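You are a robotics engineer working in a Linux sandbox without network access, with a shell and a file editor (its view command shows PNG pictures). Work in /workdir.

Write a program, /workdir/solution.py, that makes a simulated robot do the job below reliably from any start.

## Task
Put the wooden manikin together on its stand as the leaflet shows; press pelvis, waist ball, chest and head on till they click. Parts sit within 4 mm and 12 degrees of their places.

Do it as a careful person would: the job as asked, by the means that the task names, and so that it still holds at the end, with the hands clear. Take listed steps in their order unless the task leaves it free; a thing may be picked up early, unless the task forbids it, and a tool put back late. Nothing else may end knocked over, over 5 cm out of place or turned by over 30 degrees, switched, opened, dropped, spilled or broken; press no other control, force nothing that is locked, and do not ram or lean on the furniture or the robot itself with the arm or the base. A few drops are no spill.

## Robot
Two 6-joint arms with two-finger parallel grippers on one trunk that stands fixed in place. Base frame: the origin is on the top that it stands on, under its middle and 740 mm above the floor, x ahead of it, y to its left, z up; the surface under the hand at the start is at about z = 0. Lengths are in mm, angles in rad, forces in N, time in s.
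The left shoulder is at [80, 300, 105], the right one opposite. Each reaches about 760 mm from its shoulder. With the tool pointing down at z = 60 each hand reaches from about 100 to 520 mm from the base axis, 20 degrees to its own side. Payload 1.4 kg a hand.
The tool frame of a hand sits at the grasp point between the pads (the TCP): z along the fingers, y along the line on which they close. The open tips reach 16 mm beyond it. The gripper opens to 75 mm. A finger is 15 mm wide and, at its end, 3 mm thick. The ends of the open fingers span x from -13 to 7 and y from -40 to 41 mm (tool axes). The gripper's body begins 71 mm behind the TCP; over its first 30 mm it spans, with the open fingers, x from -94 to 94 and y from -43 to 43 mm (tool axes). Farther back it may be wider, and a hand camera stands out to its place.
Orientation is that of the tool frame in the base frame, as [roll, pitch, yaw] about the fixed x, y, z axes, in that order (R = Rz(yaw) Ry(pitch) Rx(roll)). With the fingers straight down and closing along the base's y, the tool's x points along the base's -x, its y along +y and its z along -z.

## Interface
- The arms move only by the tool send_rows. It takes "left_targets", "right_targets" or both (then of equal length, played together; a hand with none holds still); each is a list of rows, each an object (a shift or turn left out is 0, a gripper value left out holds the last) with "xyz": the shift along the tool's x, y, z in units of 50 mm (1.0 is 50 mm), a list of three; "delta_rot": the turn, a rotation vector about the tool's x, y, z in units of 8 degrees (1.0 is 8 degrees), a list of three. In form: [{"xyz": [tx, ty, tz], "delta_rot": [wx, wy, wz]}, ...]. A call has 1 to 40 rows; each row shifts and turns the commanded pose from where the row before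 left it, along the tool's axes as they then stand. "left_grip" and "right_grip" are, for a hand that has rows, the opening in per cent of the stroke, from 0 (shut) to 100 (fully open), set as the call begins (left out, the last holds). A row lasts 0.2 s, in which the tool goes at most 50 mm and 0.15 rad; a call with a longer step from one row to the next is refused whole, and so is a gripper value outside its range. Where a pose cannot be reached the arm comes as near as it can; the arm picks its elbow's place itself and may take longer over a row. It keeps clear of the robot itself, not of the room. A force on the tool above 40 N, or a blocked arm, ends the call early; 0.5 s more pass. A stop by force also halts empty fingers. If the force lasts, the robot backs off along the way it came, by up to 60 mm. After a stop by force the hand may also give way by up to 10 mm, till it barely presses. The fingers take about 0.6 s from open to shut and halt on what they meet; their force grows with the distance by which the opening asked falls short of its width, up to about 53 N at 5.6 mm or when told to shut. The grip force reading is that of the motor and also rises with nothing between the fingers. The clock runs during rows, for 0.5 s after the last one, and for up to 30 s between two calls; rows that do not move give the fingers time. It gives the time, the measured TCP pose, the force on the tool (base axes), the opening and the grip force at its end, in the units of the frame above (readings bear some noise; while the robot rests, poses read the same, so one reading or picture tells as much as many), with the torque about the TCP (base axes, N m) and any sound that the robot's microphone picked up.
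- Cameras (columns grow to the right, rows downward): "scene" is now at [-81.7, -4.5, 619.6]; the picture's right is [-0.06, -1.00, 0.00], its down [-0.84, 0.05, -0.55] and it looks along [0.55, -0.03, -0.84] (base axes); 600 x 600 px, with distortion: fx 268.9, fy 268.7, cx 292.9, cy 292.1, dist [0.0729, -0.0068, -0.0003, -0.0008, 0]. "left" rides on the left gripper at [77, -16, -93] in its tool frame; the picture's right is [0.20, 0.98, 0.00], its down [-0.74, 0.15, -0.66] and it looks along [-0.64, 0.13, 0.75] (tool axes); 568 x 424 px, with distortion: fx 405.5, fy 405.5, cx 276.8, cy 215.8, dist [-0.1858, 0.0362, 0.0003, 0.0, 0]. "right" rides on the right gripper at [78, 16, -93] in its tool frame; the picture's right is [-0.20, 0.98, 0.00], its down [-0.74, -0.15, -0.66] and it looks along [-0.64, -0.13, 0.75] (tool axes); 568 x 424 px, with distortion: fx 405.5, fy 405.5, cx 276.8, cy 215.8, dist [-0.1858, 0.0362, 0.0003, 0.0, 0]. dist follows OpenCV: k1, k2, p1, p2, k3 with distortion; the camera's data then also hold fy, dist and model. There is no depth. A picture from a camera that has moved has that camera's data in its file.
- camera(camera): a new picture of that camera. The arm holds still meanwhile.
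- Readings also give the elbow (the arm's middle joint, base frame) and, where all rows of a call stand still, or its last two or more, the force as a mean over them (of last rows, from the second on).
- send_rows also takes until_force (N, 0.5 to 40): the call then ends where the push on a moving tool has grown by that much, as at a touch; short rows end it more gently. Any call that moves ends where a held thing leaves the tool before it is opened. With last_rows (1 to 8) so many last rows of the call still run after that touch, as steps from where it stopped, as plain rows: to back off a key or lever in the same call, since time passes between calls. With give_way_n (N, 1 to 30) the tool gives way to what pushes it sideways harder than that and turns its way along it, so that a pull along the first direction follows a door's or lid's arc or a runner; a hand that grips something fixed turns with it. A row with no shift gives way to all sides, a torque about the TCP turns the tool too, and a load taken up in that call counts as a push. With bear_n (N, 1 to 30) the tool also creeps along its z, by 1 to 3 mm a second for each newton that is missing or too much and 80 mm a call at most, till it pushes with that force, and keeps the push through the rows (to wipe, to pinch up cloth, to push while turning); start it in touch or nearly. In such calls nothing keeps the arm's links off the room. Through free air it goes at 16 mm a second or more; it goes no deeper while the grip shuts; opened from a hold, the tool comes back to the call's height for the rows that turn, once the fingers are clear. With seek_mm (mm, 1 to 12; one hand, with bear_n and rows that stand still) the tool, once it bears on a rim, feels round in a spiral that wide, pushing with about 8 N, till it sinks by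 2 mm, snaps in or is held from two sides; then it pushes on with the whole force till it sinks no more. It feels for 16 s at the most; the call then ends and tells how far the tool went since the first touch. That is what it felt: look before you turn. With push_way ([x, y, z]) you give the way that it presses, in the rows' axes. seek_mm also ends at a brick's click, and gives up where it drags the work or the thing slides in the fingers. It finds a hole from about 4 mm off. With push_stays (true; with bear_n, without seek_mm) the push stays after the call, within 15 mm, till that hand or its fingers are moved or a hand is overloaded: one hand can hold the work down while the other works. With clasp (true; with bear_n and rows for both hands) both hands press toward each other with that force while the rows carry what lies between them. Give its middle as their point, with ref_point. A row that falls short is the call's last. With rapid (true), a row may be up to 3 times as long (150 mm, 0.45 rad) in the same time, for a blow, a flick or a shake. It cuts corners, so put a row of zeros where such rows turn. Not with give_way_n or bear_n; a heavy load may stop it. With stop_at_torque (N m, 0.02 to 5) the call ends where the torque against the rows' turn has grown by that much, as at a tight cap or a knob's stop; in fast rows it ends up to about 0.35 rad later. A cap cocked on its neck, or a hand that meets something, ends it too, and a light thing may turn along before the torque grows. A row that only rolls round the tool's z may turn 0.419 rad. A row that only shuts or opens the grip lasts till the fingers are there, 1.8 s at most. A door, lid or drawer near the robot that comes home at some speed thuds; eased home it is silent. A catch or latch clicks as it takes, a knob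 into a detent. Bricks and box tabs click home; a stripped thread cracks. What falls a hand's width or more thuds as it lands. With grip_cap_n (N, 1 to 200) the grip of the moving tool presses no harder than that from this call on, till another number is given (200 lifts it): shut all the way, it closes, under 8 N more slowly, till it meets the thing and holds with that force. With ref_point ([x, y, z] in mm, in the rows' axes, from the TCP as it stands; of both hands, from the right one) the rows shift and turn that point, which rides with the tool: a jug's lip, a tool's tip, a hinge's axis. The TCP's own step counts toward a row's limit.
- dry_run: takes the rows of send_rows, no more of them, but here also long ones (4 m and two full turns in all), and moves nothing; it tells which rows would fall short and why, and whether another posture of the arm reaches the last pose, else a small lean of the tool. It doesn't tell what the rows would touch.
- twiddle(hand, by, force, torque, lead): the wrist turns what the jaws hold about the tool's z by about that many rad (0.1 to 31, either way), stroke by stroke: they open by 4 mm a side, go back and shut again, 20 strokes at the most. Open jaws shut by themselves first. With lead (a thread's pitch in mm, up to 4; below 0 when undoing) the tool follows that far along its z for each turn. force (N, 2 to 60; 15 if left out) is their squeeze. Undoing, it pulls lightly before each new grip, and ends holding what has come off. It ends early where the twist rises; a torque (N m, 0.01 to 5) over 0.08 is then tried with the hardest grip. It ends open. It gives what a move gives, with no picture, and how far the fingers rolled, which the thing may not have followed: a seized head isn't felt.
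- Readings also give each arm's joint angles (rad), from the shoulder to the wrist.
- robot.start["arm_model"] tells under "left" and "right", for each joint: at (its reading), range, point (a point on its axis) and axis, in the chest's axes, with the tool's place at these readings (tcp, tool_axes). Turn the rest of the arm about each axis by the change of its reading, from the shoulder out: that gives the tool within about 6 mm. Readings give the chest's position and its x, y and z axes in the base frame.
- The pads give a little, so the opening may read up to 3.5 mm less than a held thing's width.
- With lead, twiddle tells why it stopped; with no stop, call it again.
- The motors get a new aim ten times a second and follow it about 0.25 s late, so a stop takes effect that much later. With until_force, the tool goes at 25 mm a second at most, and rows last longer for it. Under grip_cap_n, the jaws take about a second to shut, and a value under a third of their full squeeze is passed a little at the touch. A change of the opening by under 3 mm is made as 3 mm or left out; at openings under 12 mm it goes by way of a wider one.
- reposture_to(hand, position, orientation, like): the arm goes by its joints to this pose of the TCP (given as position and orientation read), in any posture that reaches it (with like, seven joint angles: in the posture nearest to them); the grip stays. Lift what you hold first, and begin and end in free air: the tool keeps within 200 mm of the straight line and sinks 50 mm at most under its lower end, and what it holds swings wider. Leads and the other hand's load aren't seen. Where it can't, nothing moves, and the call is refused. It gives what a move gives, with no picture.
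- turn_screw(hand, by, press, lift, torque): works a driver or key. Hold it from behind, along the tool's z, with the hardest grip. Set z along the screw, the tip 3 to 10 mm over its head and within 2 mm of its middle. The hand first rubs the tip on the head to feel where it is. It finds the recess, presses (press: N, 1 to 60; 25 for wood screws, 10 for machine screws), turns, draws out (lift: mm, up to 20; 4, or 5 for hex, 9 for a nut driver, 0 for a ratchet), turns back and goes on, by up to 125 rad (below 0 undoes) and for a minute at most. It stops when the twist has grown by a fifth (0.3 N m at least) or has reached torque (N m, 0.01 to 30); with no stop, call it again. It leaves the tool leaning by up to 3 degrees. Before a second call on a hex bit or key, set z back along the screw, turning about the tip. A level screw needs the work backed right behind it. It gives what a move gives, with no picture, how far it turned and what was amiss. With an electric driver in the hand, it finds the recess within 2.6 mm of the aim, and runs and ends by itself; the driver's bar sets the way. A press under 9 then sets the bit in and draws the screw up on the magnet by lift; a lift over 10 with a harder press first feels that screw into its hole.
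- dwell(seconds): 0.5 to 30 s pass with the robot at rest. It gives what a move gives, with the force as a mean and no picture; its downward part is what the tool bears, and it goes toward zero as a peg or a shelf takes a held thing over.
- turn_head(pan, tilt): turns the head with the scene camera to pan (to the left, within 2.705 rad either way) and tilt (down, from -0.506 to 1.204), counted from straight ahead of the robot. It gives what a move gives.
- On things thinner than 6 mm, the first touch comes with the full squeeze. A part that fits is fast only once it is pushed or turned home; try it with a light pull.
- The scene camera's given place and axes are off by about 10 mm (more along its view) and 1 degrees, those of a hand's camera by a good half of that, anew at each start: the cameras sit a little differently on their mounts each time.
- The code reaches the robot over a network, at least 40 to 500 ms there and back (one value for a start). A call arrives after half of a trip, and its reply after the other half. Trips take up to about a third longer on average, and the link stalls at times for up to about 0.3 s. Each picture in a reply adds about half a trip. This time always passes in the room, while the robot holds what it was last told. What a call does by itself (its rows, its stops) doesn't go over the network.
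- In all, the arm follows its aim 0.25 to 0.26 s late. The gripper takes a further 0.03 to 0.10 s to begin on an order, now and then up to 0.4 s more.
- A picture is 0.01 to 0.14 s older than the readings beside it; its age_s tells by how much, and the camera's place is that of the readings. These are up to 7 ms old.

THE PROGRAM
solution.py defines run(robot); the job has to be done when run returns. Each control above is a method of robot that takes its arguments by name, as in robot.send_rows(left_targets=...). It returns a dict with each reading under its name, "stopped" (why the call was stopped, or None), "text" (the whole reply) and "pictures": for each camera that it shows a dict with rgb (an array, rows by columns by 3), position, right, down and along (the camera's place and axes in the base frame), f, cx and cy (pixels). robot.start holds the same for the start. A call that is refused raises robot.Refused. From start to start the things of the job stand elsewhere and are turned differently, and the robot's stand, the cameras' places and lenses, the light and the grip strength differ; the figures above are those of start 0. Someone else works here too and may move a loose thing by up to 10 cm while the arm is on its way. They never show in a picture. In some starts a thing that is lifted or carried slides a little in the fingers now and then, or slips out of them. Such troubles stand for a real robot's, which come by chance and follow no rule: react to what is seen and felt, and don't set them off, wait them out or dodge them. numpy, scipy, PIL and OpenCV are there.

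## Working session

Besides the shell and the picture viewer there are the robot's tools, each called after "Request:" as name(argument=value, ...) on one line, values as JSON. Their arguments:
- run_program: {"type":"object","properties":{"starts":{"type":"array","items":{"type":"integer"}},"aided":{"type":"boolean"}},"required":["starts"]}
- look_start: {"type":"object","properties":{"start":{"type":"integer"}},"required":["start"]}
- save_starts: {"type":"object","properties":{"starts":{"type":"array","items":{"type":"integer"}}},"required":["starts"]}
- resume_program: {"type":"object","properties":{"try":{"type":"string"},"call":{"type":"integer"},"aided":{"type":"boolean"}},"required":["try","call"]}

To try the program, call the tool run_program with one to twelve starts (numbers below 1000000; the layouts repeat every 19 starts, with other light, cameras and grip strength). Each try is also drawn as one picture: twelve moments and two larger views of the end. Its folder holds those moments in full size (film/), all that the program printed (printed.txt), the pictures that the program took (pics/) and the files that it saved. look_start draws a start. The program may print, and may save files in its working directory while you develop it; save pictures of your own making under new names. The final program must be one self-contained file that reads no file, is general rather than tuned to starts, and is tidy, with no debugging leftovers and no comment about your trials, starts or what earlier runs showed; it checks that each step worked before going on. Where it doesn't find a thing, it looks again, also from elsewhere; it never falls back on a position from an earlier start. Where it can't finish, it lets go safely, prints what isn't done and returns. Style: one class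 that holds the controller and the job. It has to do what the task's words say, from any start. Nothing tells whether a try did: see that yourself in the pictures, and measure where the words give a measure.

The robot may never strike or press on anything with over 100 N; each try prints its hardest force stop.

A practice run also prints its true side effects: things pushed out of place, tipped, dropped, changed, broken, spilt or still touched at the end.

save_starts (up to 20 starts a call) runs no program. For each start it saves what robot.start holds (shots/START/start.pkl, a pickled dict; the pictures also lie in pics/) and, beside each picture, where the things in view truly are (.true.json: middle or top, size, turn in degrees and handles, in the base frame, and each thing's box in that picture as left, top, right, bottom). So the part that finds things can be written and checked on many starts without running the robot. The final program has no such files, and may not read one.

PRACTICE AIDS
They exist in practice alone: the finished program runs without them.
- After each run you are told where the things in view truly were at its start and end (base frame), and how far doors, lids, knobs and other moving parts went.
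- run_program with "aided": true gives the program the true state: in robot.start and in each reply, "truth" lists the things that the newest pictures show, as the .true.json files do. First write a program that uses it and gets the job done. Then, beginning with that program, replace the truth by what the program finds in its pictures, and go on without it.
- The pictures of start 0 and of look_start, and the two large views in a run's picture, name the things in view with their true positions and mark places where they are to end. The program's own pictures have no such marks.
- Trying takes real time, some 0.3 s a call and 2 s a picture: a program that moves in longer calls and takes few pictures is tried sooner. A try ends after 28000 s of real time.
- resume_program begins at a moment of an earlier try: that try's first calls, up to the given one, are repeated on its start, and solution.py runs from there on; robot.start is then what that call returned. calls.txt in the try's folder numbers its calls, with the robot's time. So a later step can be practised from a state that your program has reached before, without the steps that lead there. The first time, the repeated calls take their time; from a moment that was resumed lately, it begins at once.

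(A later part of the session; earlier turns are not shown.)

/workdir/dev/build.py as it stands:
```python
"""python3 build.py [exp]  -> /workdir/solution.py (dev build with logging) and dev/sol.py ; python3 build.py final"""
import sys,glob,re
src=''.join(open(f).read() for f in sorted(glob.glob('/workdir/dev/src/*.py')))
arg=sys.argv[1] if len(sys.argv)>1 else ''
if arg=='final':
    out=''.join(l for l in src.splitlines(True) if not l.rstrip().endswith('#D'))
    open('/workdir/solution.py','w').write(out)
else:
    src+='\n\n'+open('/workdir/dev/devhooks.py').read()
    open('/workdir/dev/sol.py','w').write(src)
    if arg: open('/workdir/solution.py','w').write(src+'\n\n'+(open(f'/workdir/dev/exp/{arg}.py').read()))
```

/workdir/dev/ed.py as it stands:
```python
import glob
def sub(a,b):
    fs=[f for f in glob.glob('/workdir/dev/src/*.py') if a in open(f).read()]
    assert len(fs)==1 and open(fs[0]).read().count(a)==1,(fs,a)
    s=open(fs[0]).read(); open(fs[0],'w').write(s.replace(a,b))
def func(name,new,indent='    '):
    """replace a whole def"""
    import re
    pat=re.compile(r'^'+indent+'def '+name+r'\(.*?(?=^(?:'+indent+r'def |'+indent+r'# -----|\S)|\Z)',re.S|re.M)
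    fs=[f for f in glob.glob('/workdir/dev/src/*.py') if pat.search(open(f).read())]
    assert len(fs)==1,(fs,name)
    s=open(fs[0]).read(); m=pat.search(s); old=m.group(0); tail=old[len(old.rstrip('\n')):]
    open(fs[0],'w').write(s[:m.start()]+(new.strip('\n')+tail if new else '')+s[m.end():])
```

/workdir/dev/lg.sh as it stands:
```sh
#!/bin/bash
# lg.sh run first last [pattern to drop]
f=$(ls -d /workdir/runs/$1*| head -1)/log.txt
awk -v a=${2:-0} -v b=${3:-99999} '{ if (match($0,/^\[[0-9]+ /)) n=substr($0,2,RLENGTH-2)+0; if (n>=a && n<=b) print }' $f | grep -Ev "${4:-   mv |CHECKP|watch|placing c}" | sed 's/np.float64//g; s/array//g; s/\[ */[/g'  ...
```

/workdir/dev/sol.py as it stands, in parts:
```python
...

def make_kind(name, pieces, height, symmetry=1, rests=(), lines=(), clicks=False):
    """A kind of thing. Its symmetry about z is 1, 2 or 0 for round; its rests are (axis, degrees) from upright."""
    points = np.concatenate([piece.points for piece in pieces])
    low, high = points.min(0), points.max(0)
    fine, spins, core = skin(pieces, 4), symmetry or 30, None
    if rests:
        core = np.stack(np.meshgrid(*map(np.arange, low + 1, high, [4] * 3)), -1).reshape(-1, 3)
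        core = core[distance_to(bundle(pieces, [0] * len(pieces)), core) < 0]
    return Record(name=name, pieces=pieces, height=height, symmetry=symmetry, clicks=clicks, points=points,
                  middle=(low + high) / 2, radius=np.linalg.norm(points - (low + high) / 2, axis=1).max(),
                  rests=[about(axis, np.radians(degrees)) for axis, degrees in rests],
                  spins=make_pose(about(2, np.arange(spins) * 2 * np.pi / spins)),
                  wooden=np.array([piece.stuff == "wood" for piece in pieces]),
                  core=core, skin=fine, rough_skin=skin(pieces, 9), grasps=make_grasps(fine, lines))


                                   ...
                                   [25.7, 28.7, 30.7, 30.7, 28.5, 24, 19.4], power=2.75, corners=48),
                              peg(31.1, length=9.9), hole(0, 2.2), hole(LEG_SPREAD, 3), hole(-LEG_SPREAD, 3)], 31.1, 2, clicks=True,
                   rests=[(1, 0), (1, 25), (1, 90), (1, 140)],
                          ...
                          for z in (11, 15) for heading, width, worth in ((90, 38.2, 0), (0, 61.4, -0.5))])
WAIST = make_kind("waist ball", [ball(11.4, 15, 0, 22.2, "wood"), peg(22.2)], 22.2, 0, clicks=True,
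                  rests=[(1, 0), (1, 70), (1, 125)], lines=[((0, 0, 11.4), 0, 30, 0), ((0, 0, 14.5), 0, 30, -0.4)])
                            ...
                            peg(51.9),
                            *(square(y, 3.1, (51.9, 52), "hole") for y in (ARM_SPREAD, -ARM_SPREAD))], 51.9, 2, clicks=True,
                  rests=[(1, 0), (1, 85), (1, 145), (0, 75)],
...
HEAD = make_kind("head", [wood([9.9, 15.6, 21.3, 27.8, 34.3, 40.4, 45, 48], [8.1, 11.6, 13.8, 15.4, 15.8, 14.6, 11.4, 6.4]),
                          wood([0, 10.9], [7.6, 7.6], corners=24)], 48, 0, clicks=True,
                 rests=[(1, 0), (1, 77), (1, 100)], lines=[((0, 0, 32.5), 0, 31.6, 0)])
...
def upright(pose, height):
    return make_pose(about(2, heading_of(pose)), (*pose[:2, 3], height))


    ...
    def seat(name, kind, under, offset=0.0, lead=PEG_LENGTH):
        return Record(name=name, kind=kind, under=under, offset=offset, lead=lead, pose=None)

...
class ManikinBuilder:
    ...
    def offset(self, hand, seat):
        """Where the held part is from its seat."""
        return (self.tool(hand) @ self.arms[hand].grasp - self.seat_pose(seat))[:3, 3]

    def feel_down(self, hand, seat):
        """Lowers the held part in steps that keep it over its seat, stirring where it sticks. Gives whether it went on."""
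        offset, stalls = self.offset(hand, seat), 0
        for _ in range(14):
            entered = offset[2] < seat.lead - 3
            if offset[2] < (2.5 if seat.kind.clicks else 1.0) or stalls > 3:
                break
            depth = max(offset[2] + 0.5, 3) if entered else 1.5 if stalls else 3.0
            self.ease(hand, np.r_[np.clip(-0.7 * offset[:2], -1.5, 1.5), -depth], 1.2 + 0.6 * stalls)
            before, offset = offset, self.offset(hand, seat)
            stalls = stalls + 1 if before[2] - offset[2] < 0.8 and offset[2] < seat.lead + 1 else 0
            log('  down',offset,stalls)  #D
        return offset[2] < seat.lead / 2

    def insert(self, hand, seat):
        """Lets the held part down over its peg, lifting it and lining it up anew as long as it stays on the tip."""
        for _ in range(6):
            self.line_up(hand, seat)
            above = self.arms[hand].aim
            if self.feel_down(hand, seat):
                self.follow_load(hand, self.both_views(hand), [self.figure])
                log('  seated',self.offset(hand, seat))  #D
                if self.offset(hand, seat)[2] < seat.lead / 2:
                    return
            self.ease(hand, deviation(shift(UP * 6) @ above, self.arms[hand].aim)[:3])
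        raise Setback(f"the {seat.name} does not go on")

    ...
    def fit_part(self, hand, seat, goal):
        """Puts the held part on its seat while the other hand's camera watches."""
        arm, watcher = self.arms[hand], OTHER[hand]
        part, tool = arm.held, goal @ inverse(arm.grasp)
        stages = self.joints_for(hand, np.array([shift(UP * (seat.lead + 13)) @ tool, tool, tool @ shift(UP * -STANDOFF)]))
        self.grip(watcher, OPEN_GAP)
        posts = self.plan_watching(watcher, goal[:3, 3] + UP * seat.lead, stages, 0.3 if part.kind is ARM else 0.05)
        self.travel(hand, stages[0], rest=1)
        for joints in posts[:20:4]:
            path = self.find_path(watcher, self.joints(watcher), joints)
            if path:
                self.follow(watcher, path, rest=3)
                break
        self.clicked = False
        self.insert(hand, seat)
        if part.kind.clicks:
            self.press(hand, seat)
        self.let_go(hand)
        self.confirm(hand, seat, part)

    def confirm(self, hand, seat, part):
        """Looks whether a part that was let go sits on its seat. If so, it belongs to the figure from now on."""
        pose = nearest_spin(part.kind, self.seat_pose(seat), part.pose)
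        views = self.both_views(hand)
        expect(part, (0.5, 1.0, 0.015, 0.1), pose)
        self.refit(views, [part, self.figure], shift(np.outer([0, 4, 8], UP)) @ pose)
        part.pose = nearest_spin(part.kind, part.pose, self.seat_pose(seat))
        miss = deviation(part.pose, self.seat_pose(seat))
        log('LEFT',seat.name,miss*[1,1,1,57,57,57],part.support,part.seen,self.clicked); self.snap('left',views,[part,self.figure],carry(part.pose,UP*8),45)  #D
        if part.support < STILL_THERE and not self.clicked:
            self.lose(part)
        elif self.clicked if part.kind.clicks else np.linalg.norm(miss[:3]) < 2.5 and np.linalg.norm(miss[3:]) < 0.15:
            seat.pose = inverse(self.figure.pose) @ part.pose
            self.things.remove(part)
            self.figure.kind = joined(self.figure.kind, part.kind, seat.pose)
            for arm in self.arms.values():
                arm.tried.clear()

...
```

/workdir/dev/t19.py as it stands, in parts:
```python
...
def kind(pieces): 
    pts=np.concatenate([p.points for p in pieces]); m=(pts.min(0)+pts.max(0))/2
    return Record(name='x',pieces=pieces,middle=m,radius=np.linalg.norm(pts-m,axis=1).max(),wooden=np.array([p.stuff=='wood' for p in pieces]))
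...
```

Request:
resume_program(try="024_start0", call=479)

```text
start 0: the program ran to its end; ended at 926 s after 35 calls; force stops 0; side effects: none; picture: runs/026_start0/film.png
truly, at the start (base frame, mm): manikin foot middle [224.0, 218.0, 25.0], turned 157.0 degrees; manikin shin middle [381.0, 49.0, 44.0], turned -43.0 degrees; manikin thigh middle [231.0, 35.0, 46.0], turned -99.0 degrees; manikin foot middle [468.0, 127.0, 25.0], turned -140.0 degrees; manikin shin middle [215.0, 95.0, 44.0], turned -165.0 degrees; manikin thigh middle [221.0, -139.0, 46.0], turned 63.0 degrees; manikin arm middle [425.0, 211.0, 88.0], turned 90.0 degrees; manikin arm middle [425.0, -281.0, 88.0], turned -90.0 degrees; manikin pelvis middle [148.0, -69.0, 21.0], turned -13.0 degrees; manikin waist ball middle [307.0, -177.0, 26.0], turned -152.0 degrees; manikin chest middle [440.0, -23.0, 27.0], turned 173.0 degrees; manikin head middle [196.0, -292.0, 17.0], turned -118.0 degrees; folded orange t-shirt middle [335.0, 432.0, 31.0], turned -89.0 degrees; folded orange t-shirt middle [343.0, 437.0, 10.0], turned -91.0 degrees; blue towel middle [329.0, -541.0, 27.0], its own corners [[376.0, -579.0, 7.0], [429.0, -474.0, 9.0], [271.0, -449.0, 7.0], [244.0, -633.0, 50.0]], 24% lying open; white tray middle [370.0, -540.0, 13.0], turned -90.0 degrees
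truly, at the end (base frame, mm): manikin foot middle [324.0, -21.0, 43.0], turned -90.0 degrees; manikin shin middle [335.0, -59.0, 82.0], turned 66.0 degrees; manikin thigh middle [335.0, -21.0, 142.0], turned -177.0 degrees; manikin foot middle [324.0, -59.0, 43.0], turned -91.0 degrees; manikin shin middle [335.0, -21.0, 82.0], turned 109.0 degrees; manikin thigh middle [335.0, -59.0, 142.0], turned 164.0 degrees; manikin arm middle [337.0, -3.0, 215.0], turned 87.0 degrees; manikin arm middle [332.0, -77.0, 215.0], turned -93.0 degrees; manikin pelvis middle [335.0, -40.0, 188.0], turned 88.0 degrees; manikin waist ball middle [335.0, -40.0, 214.0], turned 129.0 degrees; manikin chest middle [335.0, -40.0, 251.0], turned 87.0 degrees; manikin head middle [335.0, -41.0, 296.0], turned 167.0 degrees; folded orange t-shirt middle [335.0, 432.0, 31.0], turned -89.0 degrees; blue towel middle [329.0, -541.0, 27.0], its own corners [[376.0, -579.0, 7.0], [429.0, -474.0, 9.0], [271.0, -449.0, 7.0], [244.0, -633.0, 50.0]], 24% lying open; folded orange t-shirt middle [343.0, 437.0, 10.0], turned -91.0 degrees; white tray middle [370.0, -540.0, 13.0], turned -90.0 degrees
The manikin is put together.
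```

```bash
cd /workdir/dev && ./lg.sh 026 487 560 "CHECKP|watch|placing c|guesses| mv " | head -50; mkdir -p ../tmp/src_bak3; cp src/* ../tmp/src_bak3/
```

```text
[487 45s] in hand [-0.07 0.09 0.41 0.4 -0.11 0.06] 0.58 149 ((0.68), 502, ([0. , -0.2, -0.1, -0.2, -0.2, -0. ]))
[487 45s] miss [0.49 0.17 -0.73 -0.61 -0.4 -0. ]
[488 50s] down [-0.67 -0.15 11.59] 0
[489 53s] down [0.03 0.03 9.84] 0
[490 56s] down [0.82 0.1 9.27] 1
[491 61s] down [0.64 0.47 8.81] 2
[492 67s] down [0.14 0.44 8.46] 3
[493 74s] down [-0.5 0.21 7.84] 4
[495 76s] in hand [0.4 0.56 0.16 0.61 -0.31 -0.24] 0.56 122 ((0.65), 506, ([-0.5, 0.8, -0.5, -0.1, -0.1, 0.3]))
[495 76s] stall [-0.24 0.12 8.39]
[496 80s] press [0. 0. 0.] [0.28 -0.07 8.29] [-0.46, -0.92, -0.55] False
[497 85s] press [0.14 -0.03 4. ] [-0.3 -0.11 8.05] [0.32, 0.4, 4.57] False
[498 89s] press [-0.15 -0.05 7. ] [-0.29 -0.53 7.17] [0.4, 0.28, 6.5] False
[499 95s] press [-0.15 -0.27 10. ] [-0.47 -0.43 4.89] [0.35, -0.17, 9.93] False
[500 100s] press [-0.23 -0.21 13. ] [-0.21 -1.06 2.8 ] [0.49, 0.69, 11.24] False
[501 105s] press [-0.1 -0.53 16. ] [-1.3 -1. 2.14] [-0.13, -1.06, 15.05] False
[502 111s] press [-0.65 -0.5 20. ] [-1.38 -1.25 -2.16] [0.59, -0.01, 19.13] True
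[505 123s] in hand [0.48 1.44 0.26 2.19 -0.43 0.4 ] 0.52 92 ((0.67), 502, ([-0.1, 0.5, -0.2, -0.1, -0.1, 0. ]))
[505 123s] pressed [-0.34 0.27 0.6 ] True
[506 126s] press [0. 0. 0.] [-0.21 -0.01 0.6 ] [0.12, -0.38, -1.43] True
[512 134s] LEFT head [-0.63 0.13 0.51 2.17 -0.23 -0. ] 0.68 143 True
```

View /workdir/runs/026_start0/film.png

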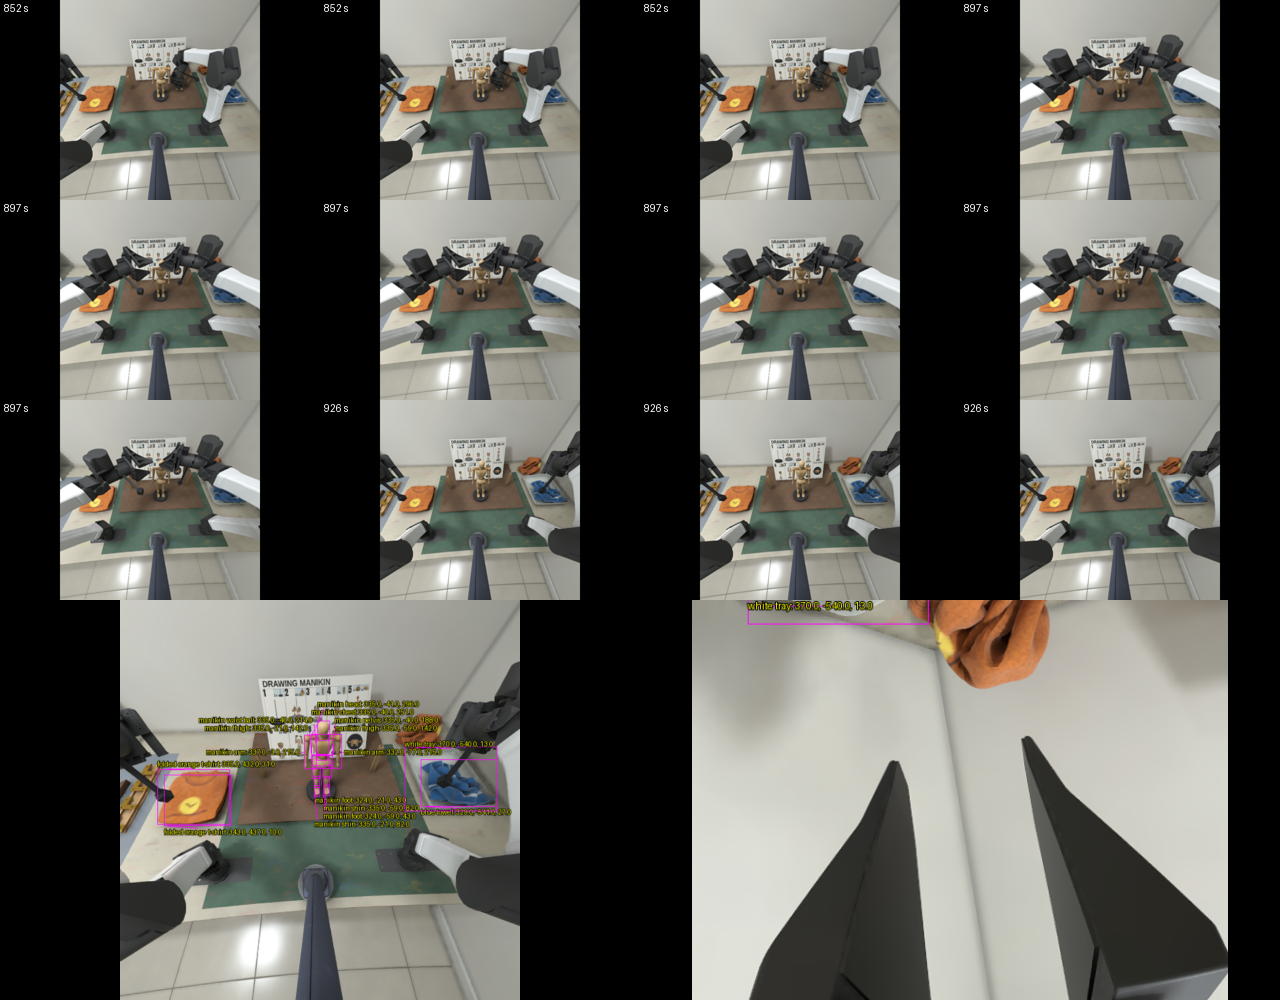

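```bash
cd /workdir/dev && python3 - <<'E'
from ed import *
sub('''def make_kind(name, pieces, height, symmetry=1, rests=(), lines=(), clicks=False):
    """A kind of thing. Its symmetry about z is 1, 2 or 0 for round; its rests are (axis, degrees) from upright."""''','''def make_kind(name, pieces, height, symmetry=1, rests=(), lines=(), tight=0.0):
    """A kind of thing. Its symmetry about z is 1, 2 or 0 for round; its rests are (axis, degrees) from upright.

    A part that is pressed on till it clicks is tight on its peg over the last so many millimetres.
    """''')
sub("symmetry=symmetry, clicks=clicks,","symmetry=symmetry, tight=tight,")
sub("31.1, 2, clicks=True","31.1, 2, tight=2.5"); sub("22.2, 0, clicks=True","22.2, 0, tight=2.5"); sub("51.9, 2, clicks=True","51.9, 2, tight=2.5"); sub("48, 0, clicks=True","48, 0, tight=8.4")
sub("if offset[2] < (2.5 if seat.kind.clicks else 1.0) or stalls > 3:","if offset[2] < max(seat.kind.tight, 1.0) or stalls > 3:")
sub("        return offset[2] < seat.lead / 2\n","        return self.is_on(hand, seat)\n")
sub("                if self.offset(hand, seat)[2] < seat.lead / 2:","                if self.is_on(hand, seat):")
sub('''    def feel_down(self''','''    def is_on(self, hand, seat):
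        return self.offset(hand, seat)[2] < max(seat.lead / 2, seat.kind.tight + 1.2)

    def feel_down(self''')
sub("        if part.kind.clicks:","        if part.kind.tight:")
sub("elif self.clicked if part.kind.clicks else","elif self.clicked if part.kind.tight else")
E
grep -n clicks src/*; python3 build.py main
```

```text
src/25_kinds.py:67:    A part that is pressed on till it clicks is tight on its peg over the last so many millimetres.
src/80_handling.py:120:        """Pushes the held part straight down, harder and harder, till it clicks.
```

Request:
run_program(starts=[1,2,4,5,9,13,14,17])

```text
start 1: the program ran to its end; ended at 3859 s after 1156 calls; force stops 0; side effects: none; picture: runs/027_start1/film.png
truly, at the start (base frame, mm): manikin foot middle [252.0, 140.0, 25.0], turned -36.0 degrees; manikin shin middle [229.0, -116.0, 44.0], turned 39.0 degrees; manikin thigh middle [163.0, 70.0, 37.0], turned -22.0 degrees; manikin foot middle [432.0, 27.0, 25.0], turned -90.0 degrees; manikin shin middle [252.0, 70.0, 44.0], turned 71.0 degrees; manikin thigh middle [358.0, 61.0, 46.0], turned -105.0 degrees; manikin arm middle [425.0, 111.0, 88.0], turned 90.0 degrees; manikin arm middle [425.0, -381.0, 88.0], turned -90.0 degrees; manikin pelvis middle [218.0, -254.0, 30.0], turned -71.0 degrees; manikin waist ball middle [360.0, -235.0, 26.0], turned -11.0 degrees; manikin chest middle [294.0, -399.0, 27.0], turned -135.0 degrees; folded orange t-shirt middle [335.0, 332.0, 31.0], turned -89.0 degrees; folded orange t-shirt middle [343.0, 337.0, 10.0], turned -91.0 degrees; manikin stand middle [335.0, -140.0, 94.0], turned -90.0 degrees; manikin kit board middle [460.0, -140.0, 72.0], turned -90.0 degrees; manikin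 leaflet middle [607.0, -140.0, 142.0], turned -90.0 degrees
truly, at the end (base frame, mm): manikin foot middle [252.0, 140.0, 25.0], turned -36.0 degrees; manikin shin middle [229.0, -116.0, 44.0], turned 39.0 degrees; manikin thigh middle [163.0, 70.0, 37.0], turned -22.0 degrees; manikin foot middle [432.0, 27.0, 25.0], turned -90.0 degrees; manikin shin middle [252.0, 70.0, 44.0], turned 71.0 degrees; manikin thigh middle [358.0, 61.0, 46.0], turned -105.0 degrees; manikin arm middle [425.0, 111.0, 88.0], turned 90.0 degrees; manikin arm middle [425.0, -381.0, 88.0], turned -90.0 degrees; manikin pelvis middle [218.0, -254.0, 30.0], turned -71.0 degrees; manikin waist ball middle [360.0, -235.0, 26.0], turned -11.0 degrees; manikin chest middle [294.0, -399.0, 27.0], turned -135.0 degrees; manikin head middle [157.0, -373.0, 13.0], turned -39.0 degrees; folded orange t-shirt middle [335.0, 332.0, 31.0], turned -89.0 degrees; folded orange t-shirt middle [343.0, 337.0, 10.0], turned -91.0 degrees; brass corner middle [322.0, 563.0, 14.0], turned -90.0 degrees; brass corner middle [242.0, 563.0, 14.0], turned -90.0 degrees
Not put on: left foot, right foot, left shin, right shin, left thigh, right thigh, pelvis, waist ball, chest, left arm, right arm, head

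start 2: the program ran to its end; ended at 1343 s after 628 calls; force stops 0; side effects: none; picture: runs/027_start2/film.png
truly, at the start (base frame, mm): manikin foot middle [263.0, 306.0, 25.0], turned 36.0 degrees; manikin shin middle [194.0, -77.0, 44.0], turned -109.0 degrees; manikin thigh middle [98.0, 47.0, 37.0], turned -147.0 degrees; manikin foot middle [411.0, 57.0, 25.0], turned -29.0 degrees; manikin shin middle [178.0, 53.0, 44.0], turned 174.0 degrees; manikin thigh middle [204.0, 167.0, 46.0], turned 156.0 degrees; manikin arm middle [375.0, 261.0, 88.0], turned 90.0 degrees; manikin arm middle [375.0, -231.0, 88.0], turned -90.0 degrees; manikin pelvis middle [287.0, -107.0, 30.0], turned -72.0 degrees; manikin waist ball middle [146.0, -149.0, 17.0], turned -18.0 degrees; manikin chest middle [256.0, -250.0, 27.0], turned -43.0 degrees; manikin head middle [135.0, -271.0, 13.0], turned -149.0 degrees; folded orange t-shirt middle [285.0, 482.0, 31.0], turned -89.0 degrees; folded orange t-shirt middle [293.0, 487.0, 10.0], turned -91.0 degrees; white tray middle [320.0, -490.0, 13.0], turned -90.0 degrees; blue towel middle [279.0, -491.0, 27.0], its own corners [[326.0, -529.0, 7.0], [379.0, -424.0, 9.0], [221.0, -399.0, 7.0], [194.0, -583.0, 50.0]], 24% lying open
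truly, at the end (base frame, mm): manikin foot middle [275.0, 29.0, 43.0], turned -91.0 degrees; manikin thigh middle [286.0, 28.0, 142.0], turned -95.0 degrees; manikin foot middle [274.0, -9.0, 43.0], turned -89.0 degrees; manikin shin middle [285.0, -9.0, 82.0], turned -161.0 degrees; manikin thigh middle [285.0, -9.0, 142.0], turned -175.0 degrees; manikin arm middle [375.0, 261.0, 88.0], turned 90.0 degrees; manikin arm middle [375.0, -231.0, 88.0], turned -90.0 degrees; manikin pelvis middle [285.0, 10.0, 188.0], turned -92.0 degrees; manikin waist ball middle [285.0, 10.0, 214.0], turned 80.0 degrees; manikin chest middle [256.0, -249.0, 27.0], turned -43.0 degrees; manikin head middle [135.0, -271.0, 13.0], turned -149.0 degrees; manikin stand middle [285.0, 10.0, 94.0], turned -90.0 degrees; manikin kit board middle [410.0, 10.0, 72.0], turned -90.0 degrees; manikin leaflet middle [557.0, 10.0, 142.0], turned -90.0 degrees
Setback: the left arm stopped: stopped in row 21 (left hand): the held thing left the tool; the commanded pose is now the measured one
Setback: no hand gets at the chest
Setback: no hand gets at the chest
Setback: no hand gets at the chest
Setback: no hand gets at the chest
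Setback: no hand gets at the chest
Setback: no hand gets at the chest
  try: b.build()
         ~~~~~~~^^
  File "solution.py", line 1820, in build
    log('SETBACK',setback); self.count_setback()  #D
                            ~~~~~~~~~~~~~~~~~~^^
  File "solution.py", line 1926, in _count
    if _LOG['n']>_LOG.get('most',6): raise Exception('too many setbacks')
                                     ^^^^^^^^^^^^^^^^^^^^^^^^^^^^^^^^^^^^
Exception: too many setbacks

start 4: the program ran to its end; ended at 3578 s after 1149 calls; force stops 0; side effects: none; picture: runs/027_start4/film.png
truly, at the start (base frame, mm): manikin foot middle [243.0, 145.0, 25.0], turned 88.0 degrees; manikin shin middle [160.0, -207.0, 35.0], turned 88.0 degrees; manikin thigh middle [253.0, -17.0, 46.0], turned 153.0 degrees; manikin foot middle [373.0, 103.0, 25.0], turned -105.0 degrees; manikin shin middle [175.0, -282.0, 35.0], turned -94.0 degrees; manikin thigh middle [406.0, 24.0, 46.0], turned 17.0 degrees; manikin arm middle [425.0, 111.0, 88.0], turned 90.0 degrees; manikin arm middle [425.0, -381.0, 88.0], turned -90.0 degrees; manikin pelvis middle [156.0, -99.0, 21.0], turned 38.0 degrees; manikin waist ball middle [86.0, -8.0, 17.0], turned -37.0 degrees; manikin chest middle [349.0, -301.0, 27.0], turned 156.0 degrees; folded orange t-shirt middle [335.0, 332.0, 31.0], turned -89.0 degrees; folded orange t-shirt middle [343.0, 337.0, 10.0], turned -91.0 degrees; manikin stand middle [335.0, -140.0, 94.0], turned -90.0 degrees; manikin kit board middle [460.0, -140.0, 72.0], turned -90.0 degrees; manikin leaflet middle [607.0, -140.0, 142.0], turned -90.0 degrees
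truly, at the end (base frame, mm): manikin foot middle [243.0, 145.0, 25.0], turned 88.0 degrees; manikin shin middle [160.0, -207.0, 35.0], turned 88.0 degrees; manikin thigh middle [253.0, -17.0, 46.0], turned 153.0 degrees; manikin foot middle [373.0, 103.0, 25.0], turned -105.0 degrees; manikin shin middle [175.0, -282.0, 35.0], turned -94.0 degrees; manikin thigh middle [406.0, 24.0, 46.0], turned 17.0 degrees; manikin arm middle [425.0, 111.0, 88.0], turned 90.0 degrees; manikin arm middle [425.0, -381.0, 88.0], turned -90.0 degrees; manikin pelvis middle [156.0, -99.0, 21.0], turned 38.0 degrees; manikin waist ball middle [86.0, -8.0, 17.0], turned -37.0 degrees; manikin chest middle [349.0, -301.0, 27.0], turned 156.0 degrees; manikin head middle [193.0, -386.0, 16.0], turned -150.0 degrees; folded orange t-shirt middle [335.0, 332.0, 31.0], turned -89.0 degrees; folded orange t-shirt middle [343.0, 337.0, 10.0], turned -91.0 degrees; brass corner middle [322.0, 563.0, 14.0], turned -90.0 degrees; brass corner middle [242.0, 563.0, 14.0], turned -90.0 degrees
Not put on: left foot, right foot, left shin, right shin, left thigh, right thigh, pelvis, waist ball, chest, left arm, right arm, head

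start 5: the program did not end by itself; ended at 123 s after 56 calls; force stops 0; side effects: none; picture: runs/027_start5/film.png
truly, at the start (base frame, mm): manikin foot middle [416.0, 107.0, 25.0], turned -146.0 degrees; manikin shin middle [229.0, -195.0, 44.0], turned -85.0 degrees; manikin thigh middle [110.0, 58.0, 37.0], turned -8.0 degrees; manikin foot middle [448.0, -76.0, 25.0], turned -174.0 degrees; manikin shin middle [211.0, -30.0, 44.0], turned -115.0 degrees; manikin thigh middle [255.0, 145.0, 46.0], turned 126.0 degrees; manikin arm middle [425.0, 211.0, 88.0], turned 90.0 degrees; manikin arm middle [425.0, -281.0, 88.0], turned -90.0 degrees; manikin pelvis middle [408.0, -165.0, 30.0], turned 167.0 degrees; manikin waist ball middle [142.0, -14.0, 17.0], turned -83.0 degrees; manikin chest middle [320.0, -269.0, 27.0], turned 87.0 degrees; manikin head middle [411.0, -393.0, 13.0], turned 152.0 degrees; folded orange t-shirt middle [335.0, 432.0, 31.0], turned -89.0 degrees; folded orange t-shirt middle [343.0, 437.0, 10.0], turned -91.0 degrees; blue towel middle [329.0, -541.0, 27.0], its own corners [[376.0, -579.0, 7.0], [429.0, -474.0, 9.0], [271.0, -449.0, 7.0], [244.0, -633.0, 50.0]], 24% lying open; white tray middle [370.0, -540.0, 13.0], turned -90.0 degrees
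truly, at the end (base frame, mm): manikin foot middle [416.0, 107.0, 25.0], turned -146.0 degrees; manikin shin middle [229.0, -195.0, 44.0], turned -85.0 degrees; manikin thigh middle [110.0, 58.0, 37.0], turned -8.0 degrees; manikin foot middle [448.0, -76.0, 25.0], turned -174.0 degrees; manikin shin middle [211.0, -30.0, 44.0], turned -115.0 degrees; manikin thigh middle [255.0, 145.0, 46.0], turned 126.0 degrees; manikin arm middle [425.0, 211.0, 88.0], turned 90.0 degrees; manikin arm middle [425.0, -281.0, 88.0], turned -90.0 degrees; manikin pelvis middle [408.0, -165.0, 30.0], turned 167.0 degrees; manikin waist ball middle [142.0, -14.0, 17.0], turned -83.0 degrees; manikin chest middle [320.0, -269.0, 27.0], turned 87.0 degrees; manikin head middle [411.0, -393.0, 13.0], turned 152.0 degrees; folded orange t-shirt middle [335.0, 432.0, 31.0], turned -89.0 degrees; folded orange t-shirt middle [343.0, 437.0, 10.0], turned -91.0 degrees; blue towel middle [329.0, -541.0, 27.0], its own corners [[376.0, -579.0, 7.0], [429.0, -474.0, 9.0], [271.0, -449.0, 7.0], [244.0, -633.0, 50.0]], 24% lying open; white tray middle [370.0, -540.0, 13.0], turned -90.0 degrees

start 9: the program ran to its end; ended at 3631 s after 1147 calls; force stops 0; side effects: none; picture: runs/027_start9/film.png
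truly, at the start (base frame, mm): manikin foot middle [263.0, 118.0, 25.0], turned 119.0 degrees; manikin shin middle [197.0, -317.0, 35.0], turned -37.0 degrees; manikin thigh middle [400.0, -36.0, 46.0], turned 146.0 degrees; manikin foot middle [193.0, 104.0, 16.0], turned 19.0 degrees; manikin shin middle [263.0, -94.0, 44.0], turned 143.0 degrees; manikin thigh middle [97.0, -153.0, 37.0], turned 9.0 degrees; manikin arm middle [425.0, 61.0, 88.0], turned 90.0 degrees; manikin arm middle [425.0, -431.0, 88.0], turned -90.0 degrees; manikin pelvis middle [204.0, -190.0, 29.0], turned -168.0 degrees; manikin waist ball middle [299.0, -28.0, 26.0], turned -147.0 degrees; manikin head middle [417.0, -329.0, 22.0], turned -58.0 degrees; folded orange t-shirt middle [335.0, 282.0, 31.0], turned -89.0 degrees; folded orange t-shirt middle [343.0, 287.0, 10.0], turned -91.0 degrees; manikin stand middle [335.0, -190.0, 94.0], turned -90.0 degrees; manikin kit board middle [460.0, -190.0, 72.0], turned -90.0 degrees; manikin leaflet middle [607.0, -190.0, 142.0], turned -90.0 degrees
truly, at the end (base frame, mm): manikin foot middle [263.0, 118.0, 25.0], turned 119.0 degrees; manikin shin middle [197.0, -317.0, 35.0], turned -37.0 degrees; manikin thigh middle [400.0, -36.0, 46.0], turned 146.0 degrees; manikin foot middle [193.0, 104.0, 16.0], turned 19.0 degrees; manikin shin middle [263.0, -94.0, 44.0], turned 143.0 degrees; manikin thigh middle [97.0, -153.0, 37.0], turned 9.0 degrees; manikin arm middle [425.0, 61.0, 88.0], turned 90.0 degrees; manikin arm middle [425.0, -431.0, 88.0], turned -90.0 degrees; manikin pelvis middle [204.0, -190.0, 29.0], turned -168.0 degrees; manikin waist ball middle [299.0, -28.0, 26.0], turned -147.0 degrees; manikin chest middle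 [195.0, -406.0, 23.0], turned -166.0 degrees; manikin head middle [417.0, -329.0, 22.0], turned -58.0 degrees; folded orange t-shirt middle [335.0, 282.0, 31.0], turned -89.0 degrees; brass corner middle [322.0, 513.0, 14.0], turned -90.0 degrees; brass corner middle [242.0, 513.0, 14.0], turned -90.0 degrees; corner rest middle [365.0, 511.0, 6.0], turned -90.0 degrees
Not put on: left foot, right foot, left shin, right shin, left thigh, right thigh, pelvis, waist ball, chest, left arm, right arm, head

start 13: the program ran to its end; ended at 3818 s after 1150 calls; force stops 0; side effects: none; picture: runs/027_start13/film.png
truly, at the start (base frame, mm): manikin foot middle [374.0, 112.0, 25.0], turned 42.0 degrees; manikin shin middle [272.0, 36.0, 44.0], turned -119.0 degrees; manikin thigh middle [228.0, 32.0, 46.0], turned -23.0 degrees; manikin foot middle [432.0, -72.0, 25.0], turned 115.0 degrees; manikin shin middle [197.0, -19.0, 35.0], turned 120.0 degrees; manikin thigh middle [251.0, -29.0, 46.0], turned 35.0 degrees; manikin arm middle [425.0, 111.0, 88.0], turned 90.0 degrees; manikin arm middle [425.0, -381.0, 88.0], turned -90.0 degrees; manikin pelvis middle [308.0, -289.0, 30.0], turned 25.0 degrees; manikin waist ball middle [143.0, -135.0, 17.0], turned 170.0 degrees; manikin chest middle [350.0, -425.0, 27.0], turned 129.0 degrees; manikin head middle [220.0, -337.0, 21.0], turned -104.0 degrees; folded orange t-shirt middle [335.0, 332.0, 31.0], turned -89.0 degrees; folded orange t-shirt middle [343.0, 337.0, 10.0], turned -91.0 degrees; manikin stand middle [335.0, -140.0, 94.0], turned -90.0 degrees; manikin kit board middle [460.0, -140.0, 72.0], turned -90.0 degrees
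truly, at the end (base frame, mm): manikin foot middle [374.0, 112.0, 25.0], turned 42.0 degrees; manikin shin middle [272.0, 36.0, 44.0], turned -119.0 degrees; manikin thigh middle [228.0, 32.0, 46.0], turned -23.0 degrees; manikin foot middle [432.0, -72.0, 25.0], turned 115.0 degrees; manikin shin middle [197.0, -19.0, 35.0], turned 120.0 degrees; manikin thigh middle [251.0, -29.0, 46.0], turned 35.0 degrees; manikin arm middle [425.0, 111.0, 88.0], turned 90.0 degrees; manikin arm middle [425.0, -381.0, 88.0], turned -90.0 degrees; manikin pelvis middle [308.0, -289.0, 30.0], turned 25.0 degrees; manikin waist ball middle [143.0, -135.0, 17.0], turned 170.0 degrees; manikin chest middle [350.0, -425.0, 27.0], turned 129.0 degrees; manikin head middle [220.0, -337.0, 21.0], turned -104.0 degrees; folded orange t-shirt middle [335.0, 332.0, 31.0], turned -89.0 degrees; folded orange t-shirt middle [343.0, 337.0, 10.0], turned -91.0 degrees; brass corner middle [322.0, 563.0, 14.0], turned -90.0 degrees; brass corner middle [242.0, 563.0, 14.0], turned -90.0 degrees
Not put on: left foot, right foot, left shin, right shin, left thigh, right thigh, pelvis, waist ball, chest, left arm, right arm, head

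start 14: the program ran to its end; ended at 3047 s after 1247 calls; force stops 0; side effects: none; picture: runs/027_start14/film.png
truly, at the start (base frame, mm): manikin foot middle [219.0, 224.0, 25.0], turned -172.0 degrees; manikin shin middle [218.0, -126.0, 44.0], turned -68.0 degrees; manikin thigh middle [99.0, 27.0, 37.0], turned 42.0 degrees; manikin foot middle [462.0, 30.0, 25.0], turned -79.0 degrees; manikin shin middle [159.0, 139.0, 35.0], turned 39.0 degrees; manikin thigh middle [236.0, 110.0, 46.0], turned 179.0 degrees; manikin arm middle [425.0, 211.0, 88.0], turned 90.0 degrees; manikin arm middle [425.0, -281.0, 88.0], turned -90.0 degrees; manikin pelvis middle [385.0, 71.0, 30.0], turned 78.0 degrees; manikin waist ball middle [405.0, -175.0, 26.0], turned -165.0 degrees; manikin chest middle [451.0, -35.0, 27.0], turned 59.0 degrees; manikin head middle [332.0, -234.0, 22.0], turned 147.0 degrees; folded orange t-shirt middle [335.0, 432.0, 31.0], turned -89.0 degrees; folded orange t-shirt middle [343.0, 437.0, 10.0], turned -91.0 degrees; blue towel middle [329.0, -541.0, 27.0], its own corners [[376.0, -579.0, 7.0], [429.0, -474.0, 9.0], [271.0, -449.0, 7.0], [244.0, -633.0, 50.0]], 24% lying open; white tray middle [370.0, -540.0, 13.0], turned -90.0 degrees
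truly, at the end (base frame, mm): manikin foot middle [324.0, -21.0, 43.0], turned -90.0 degrees; manikin shin middle [335.0, -59.0, 82.0], turned 27.0 degrees; manikin thigh middle [335.0, -21.0, 142.0], turned 71.0 degrees; manikin foot middle [324.0, -59.0, 43.0], turned -89.0 degrees; manikin shin middle [335.0, -21.0, 82.0], turned 54.0 degrees; manikin thigh middle [335.0, -59.0, 142.0], turned 166.0 degrees; manikin arm middle [337.0, -3.0, 215.0], turned 88.0 degrees; manikin arm middle [425.0, -281.0, 88.0], turned -90.0 degrees; manikin pelvis middle [335.0, -40.0, 188.0], turned 88.0 degrees; manikin waist ball middle [335.0, -40.0, 214.0], turned -98.0 degrees; manikin chest middle [335.0, -40.0, 251.0], turned 88.0 degrees; manikin head middle [332.0, -234.0, 22.0], turned 147.0 degrees; manikin stand middle [335.0, -40.0, 94.0], turned -90.0 degrees; manikin kit board middle [460.0, -40.0, 72.0], turned -90.0 degrees; manikin leaflet middle [607.0, -40.0, 142.0], turned -90.0 degrees
Setback: the right arm finds no clear way
Setback: the right arm finds no clear way
Setback: the right arm finds no clear way
Setback: the left arm stopped: stopped in row 12 (left hand): the held thing left the tool; the commanded pose is now the measured one
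Setback: no hand gets at the arm
Setback: no hand gets at the arm
Setback: no hand gets at the arm
  try: b.build()
         ~~~~~~~^^
  File "solution.py", line 1820, in build
    log('SETBACK',setback); self.count_setback()  #D
                            ~~~~~~~~~~~~~~~~~~^^
  File "solution.py", line 1926, in _count
    if _LOG['n']>_LOG.get('most',6): raise Exception('too many setbacks')
                                     ^^^^^^^^^^^^^^^^^^^^^^^^^^^^^^^^^^^^
Exception: too many setbacks

start 17: the program ran to its end; ended at 1226 s after 688 calls; force stops 0; side effects: none; picture: runs/027_start17/film.png
truly, at the start (base frame, mm): manikin foot middle [412.0, 109.0, 25.0], turned -82.0 degrees; manikin shin middle [183.0, 25.0, 44.0], turned 107.0 degrees; manikin thigh middle [123.0, 45.0, 37.0], turned -149.0 degrees; manikin foot middle [310.0, 294.0, 25.0], turned -80.0 degrees; manikin shin middle [267.0, 221.0, 44.0], turned -28.0 degrees; manikin thigh middle [215.0, 123.0, 46.0], turned 27.0 degrees; manikin arm middle [375.0, 261.0, 88.0], turned 90.0 degrees; manikin arm middle [375.0, -231.0, 88.0], turned -90.0 degrees; manikin pelvis middle [105.0, -128.0, 21.0], turned 5.0 degrees; manikin waist ball middle [351.0, -132.0, 26.0], turned 77.0 degrees; manikin chest middle [410.0, -108.0, 27.0], turned -108.0 degrees; manikin head middle [426.0, -19.0, 22.0], turned -10.0 degrees; folded orange t-shirt middle [285.0, 482.0, 31.0], turned -89.0 degrees; folded orange t-shirt middle [293.0, 487.0, 10.0], turned -91.0 degrees; white tray middle [320.0, -490.0, 13.0], turned -90.0 degrees; blue towel middle [279.0, -491.0, 27.0], its own corners [[326.0, -529.0, 7.0], [379.0, -424.0, 9.0], [221.0, -399.0, 7.0], [194.0, -583.0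, 50.0]], 24% lying open
truly, at the end (base frame, mm): manikin foot middle [275.0, 29.0, 43.0], turned -90.0 degrees; manikin shin middle [285.0, -8.0, 82.0], turned 135.0 degrees; manikin thigh middle [286.0, 29.0, 142.0], turned -127.0 degrees; manikin foot middle [274.0, -8.0, 43.0], turned -89.0 degrees; manikin shin middle [286.0, 29.0, 82.0], turned -152.0 degrees; manikin thigh middle [285.0, -8.0, 142.0], turned 20.0 degrees; manikin arm middle [285.0, 48.0, 215.0], turned 91.0 degrees; manikin arm middle [286.0, -27.0, 215.0], turned -89.0 degrees; manikin pelvis middle [285.0, 10.0, 188.0], turned 88.0 degrees; manikin waist ball middle [285.0, 10.0, 214.0], turned 10.0 degrees; manikin chest middle [285.0, 10.0, 251.0], turned 91.0 degrees; manikin head middle [286.0, 11.0, 296.0], turned 139.0 degrees; folded orange t-shirt middle [285.0, 482.0, 31.0], turned -89.0 degrees; blue towel middle [279.0, -491.0, 27.0], its own corners [[326.0, -529.0, 7.0], [379.0, -424.0, 9.0], [221.0, -399.0, 7.0], [194.0, -583.0, 50.0]], 24% lying open; folded orange t-shirt middle [293.0, 487.0, 10.0], turned -91.0 degrees; white tray middle [320.0, -490.0, 13.0], turned -90.0 degrees
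The manikin is put together.
```

```bash
cd /workdir/dev; for s in 1 4 9 13 5; do echo == $s; W=260 ./lg.sh 027_start$s/ 0 75 "CHECKP| mv |guesses" | head -24; done; du -sh ../runs; df -h /workdir | tail -1
```

```text
== 1
== 4
== 9
== 13
== 5
3.8G	../runs
/dev/vda        252G  7.1G   75G   9% /awk: fatal: cannot open file `/workdir/runs/027_start1/calls.txt/log.txt' for reading: Not a directory
awk: fatal: cannot open file `/workdir/runs/027_start4/calls.txt/log.txt' for reading: Not a directory
awk: fatal: cannot open file `/workdir/runs/027_start9/calls.txt/log.txt' for reading: Not a directory
awk: fatal: cannot open file `/workdir/runs/027_start13/calls.txt/log.txt' for reading: Not a directory
awk: fatal: cannot open file `/workdir/runs/027_start5/calls.txt/log.txt' for reading: Not a directory
```

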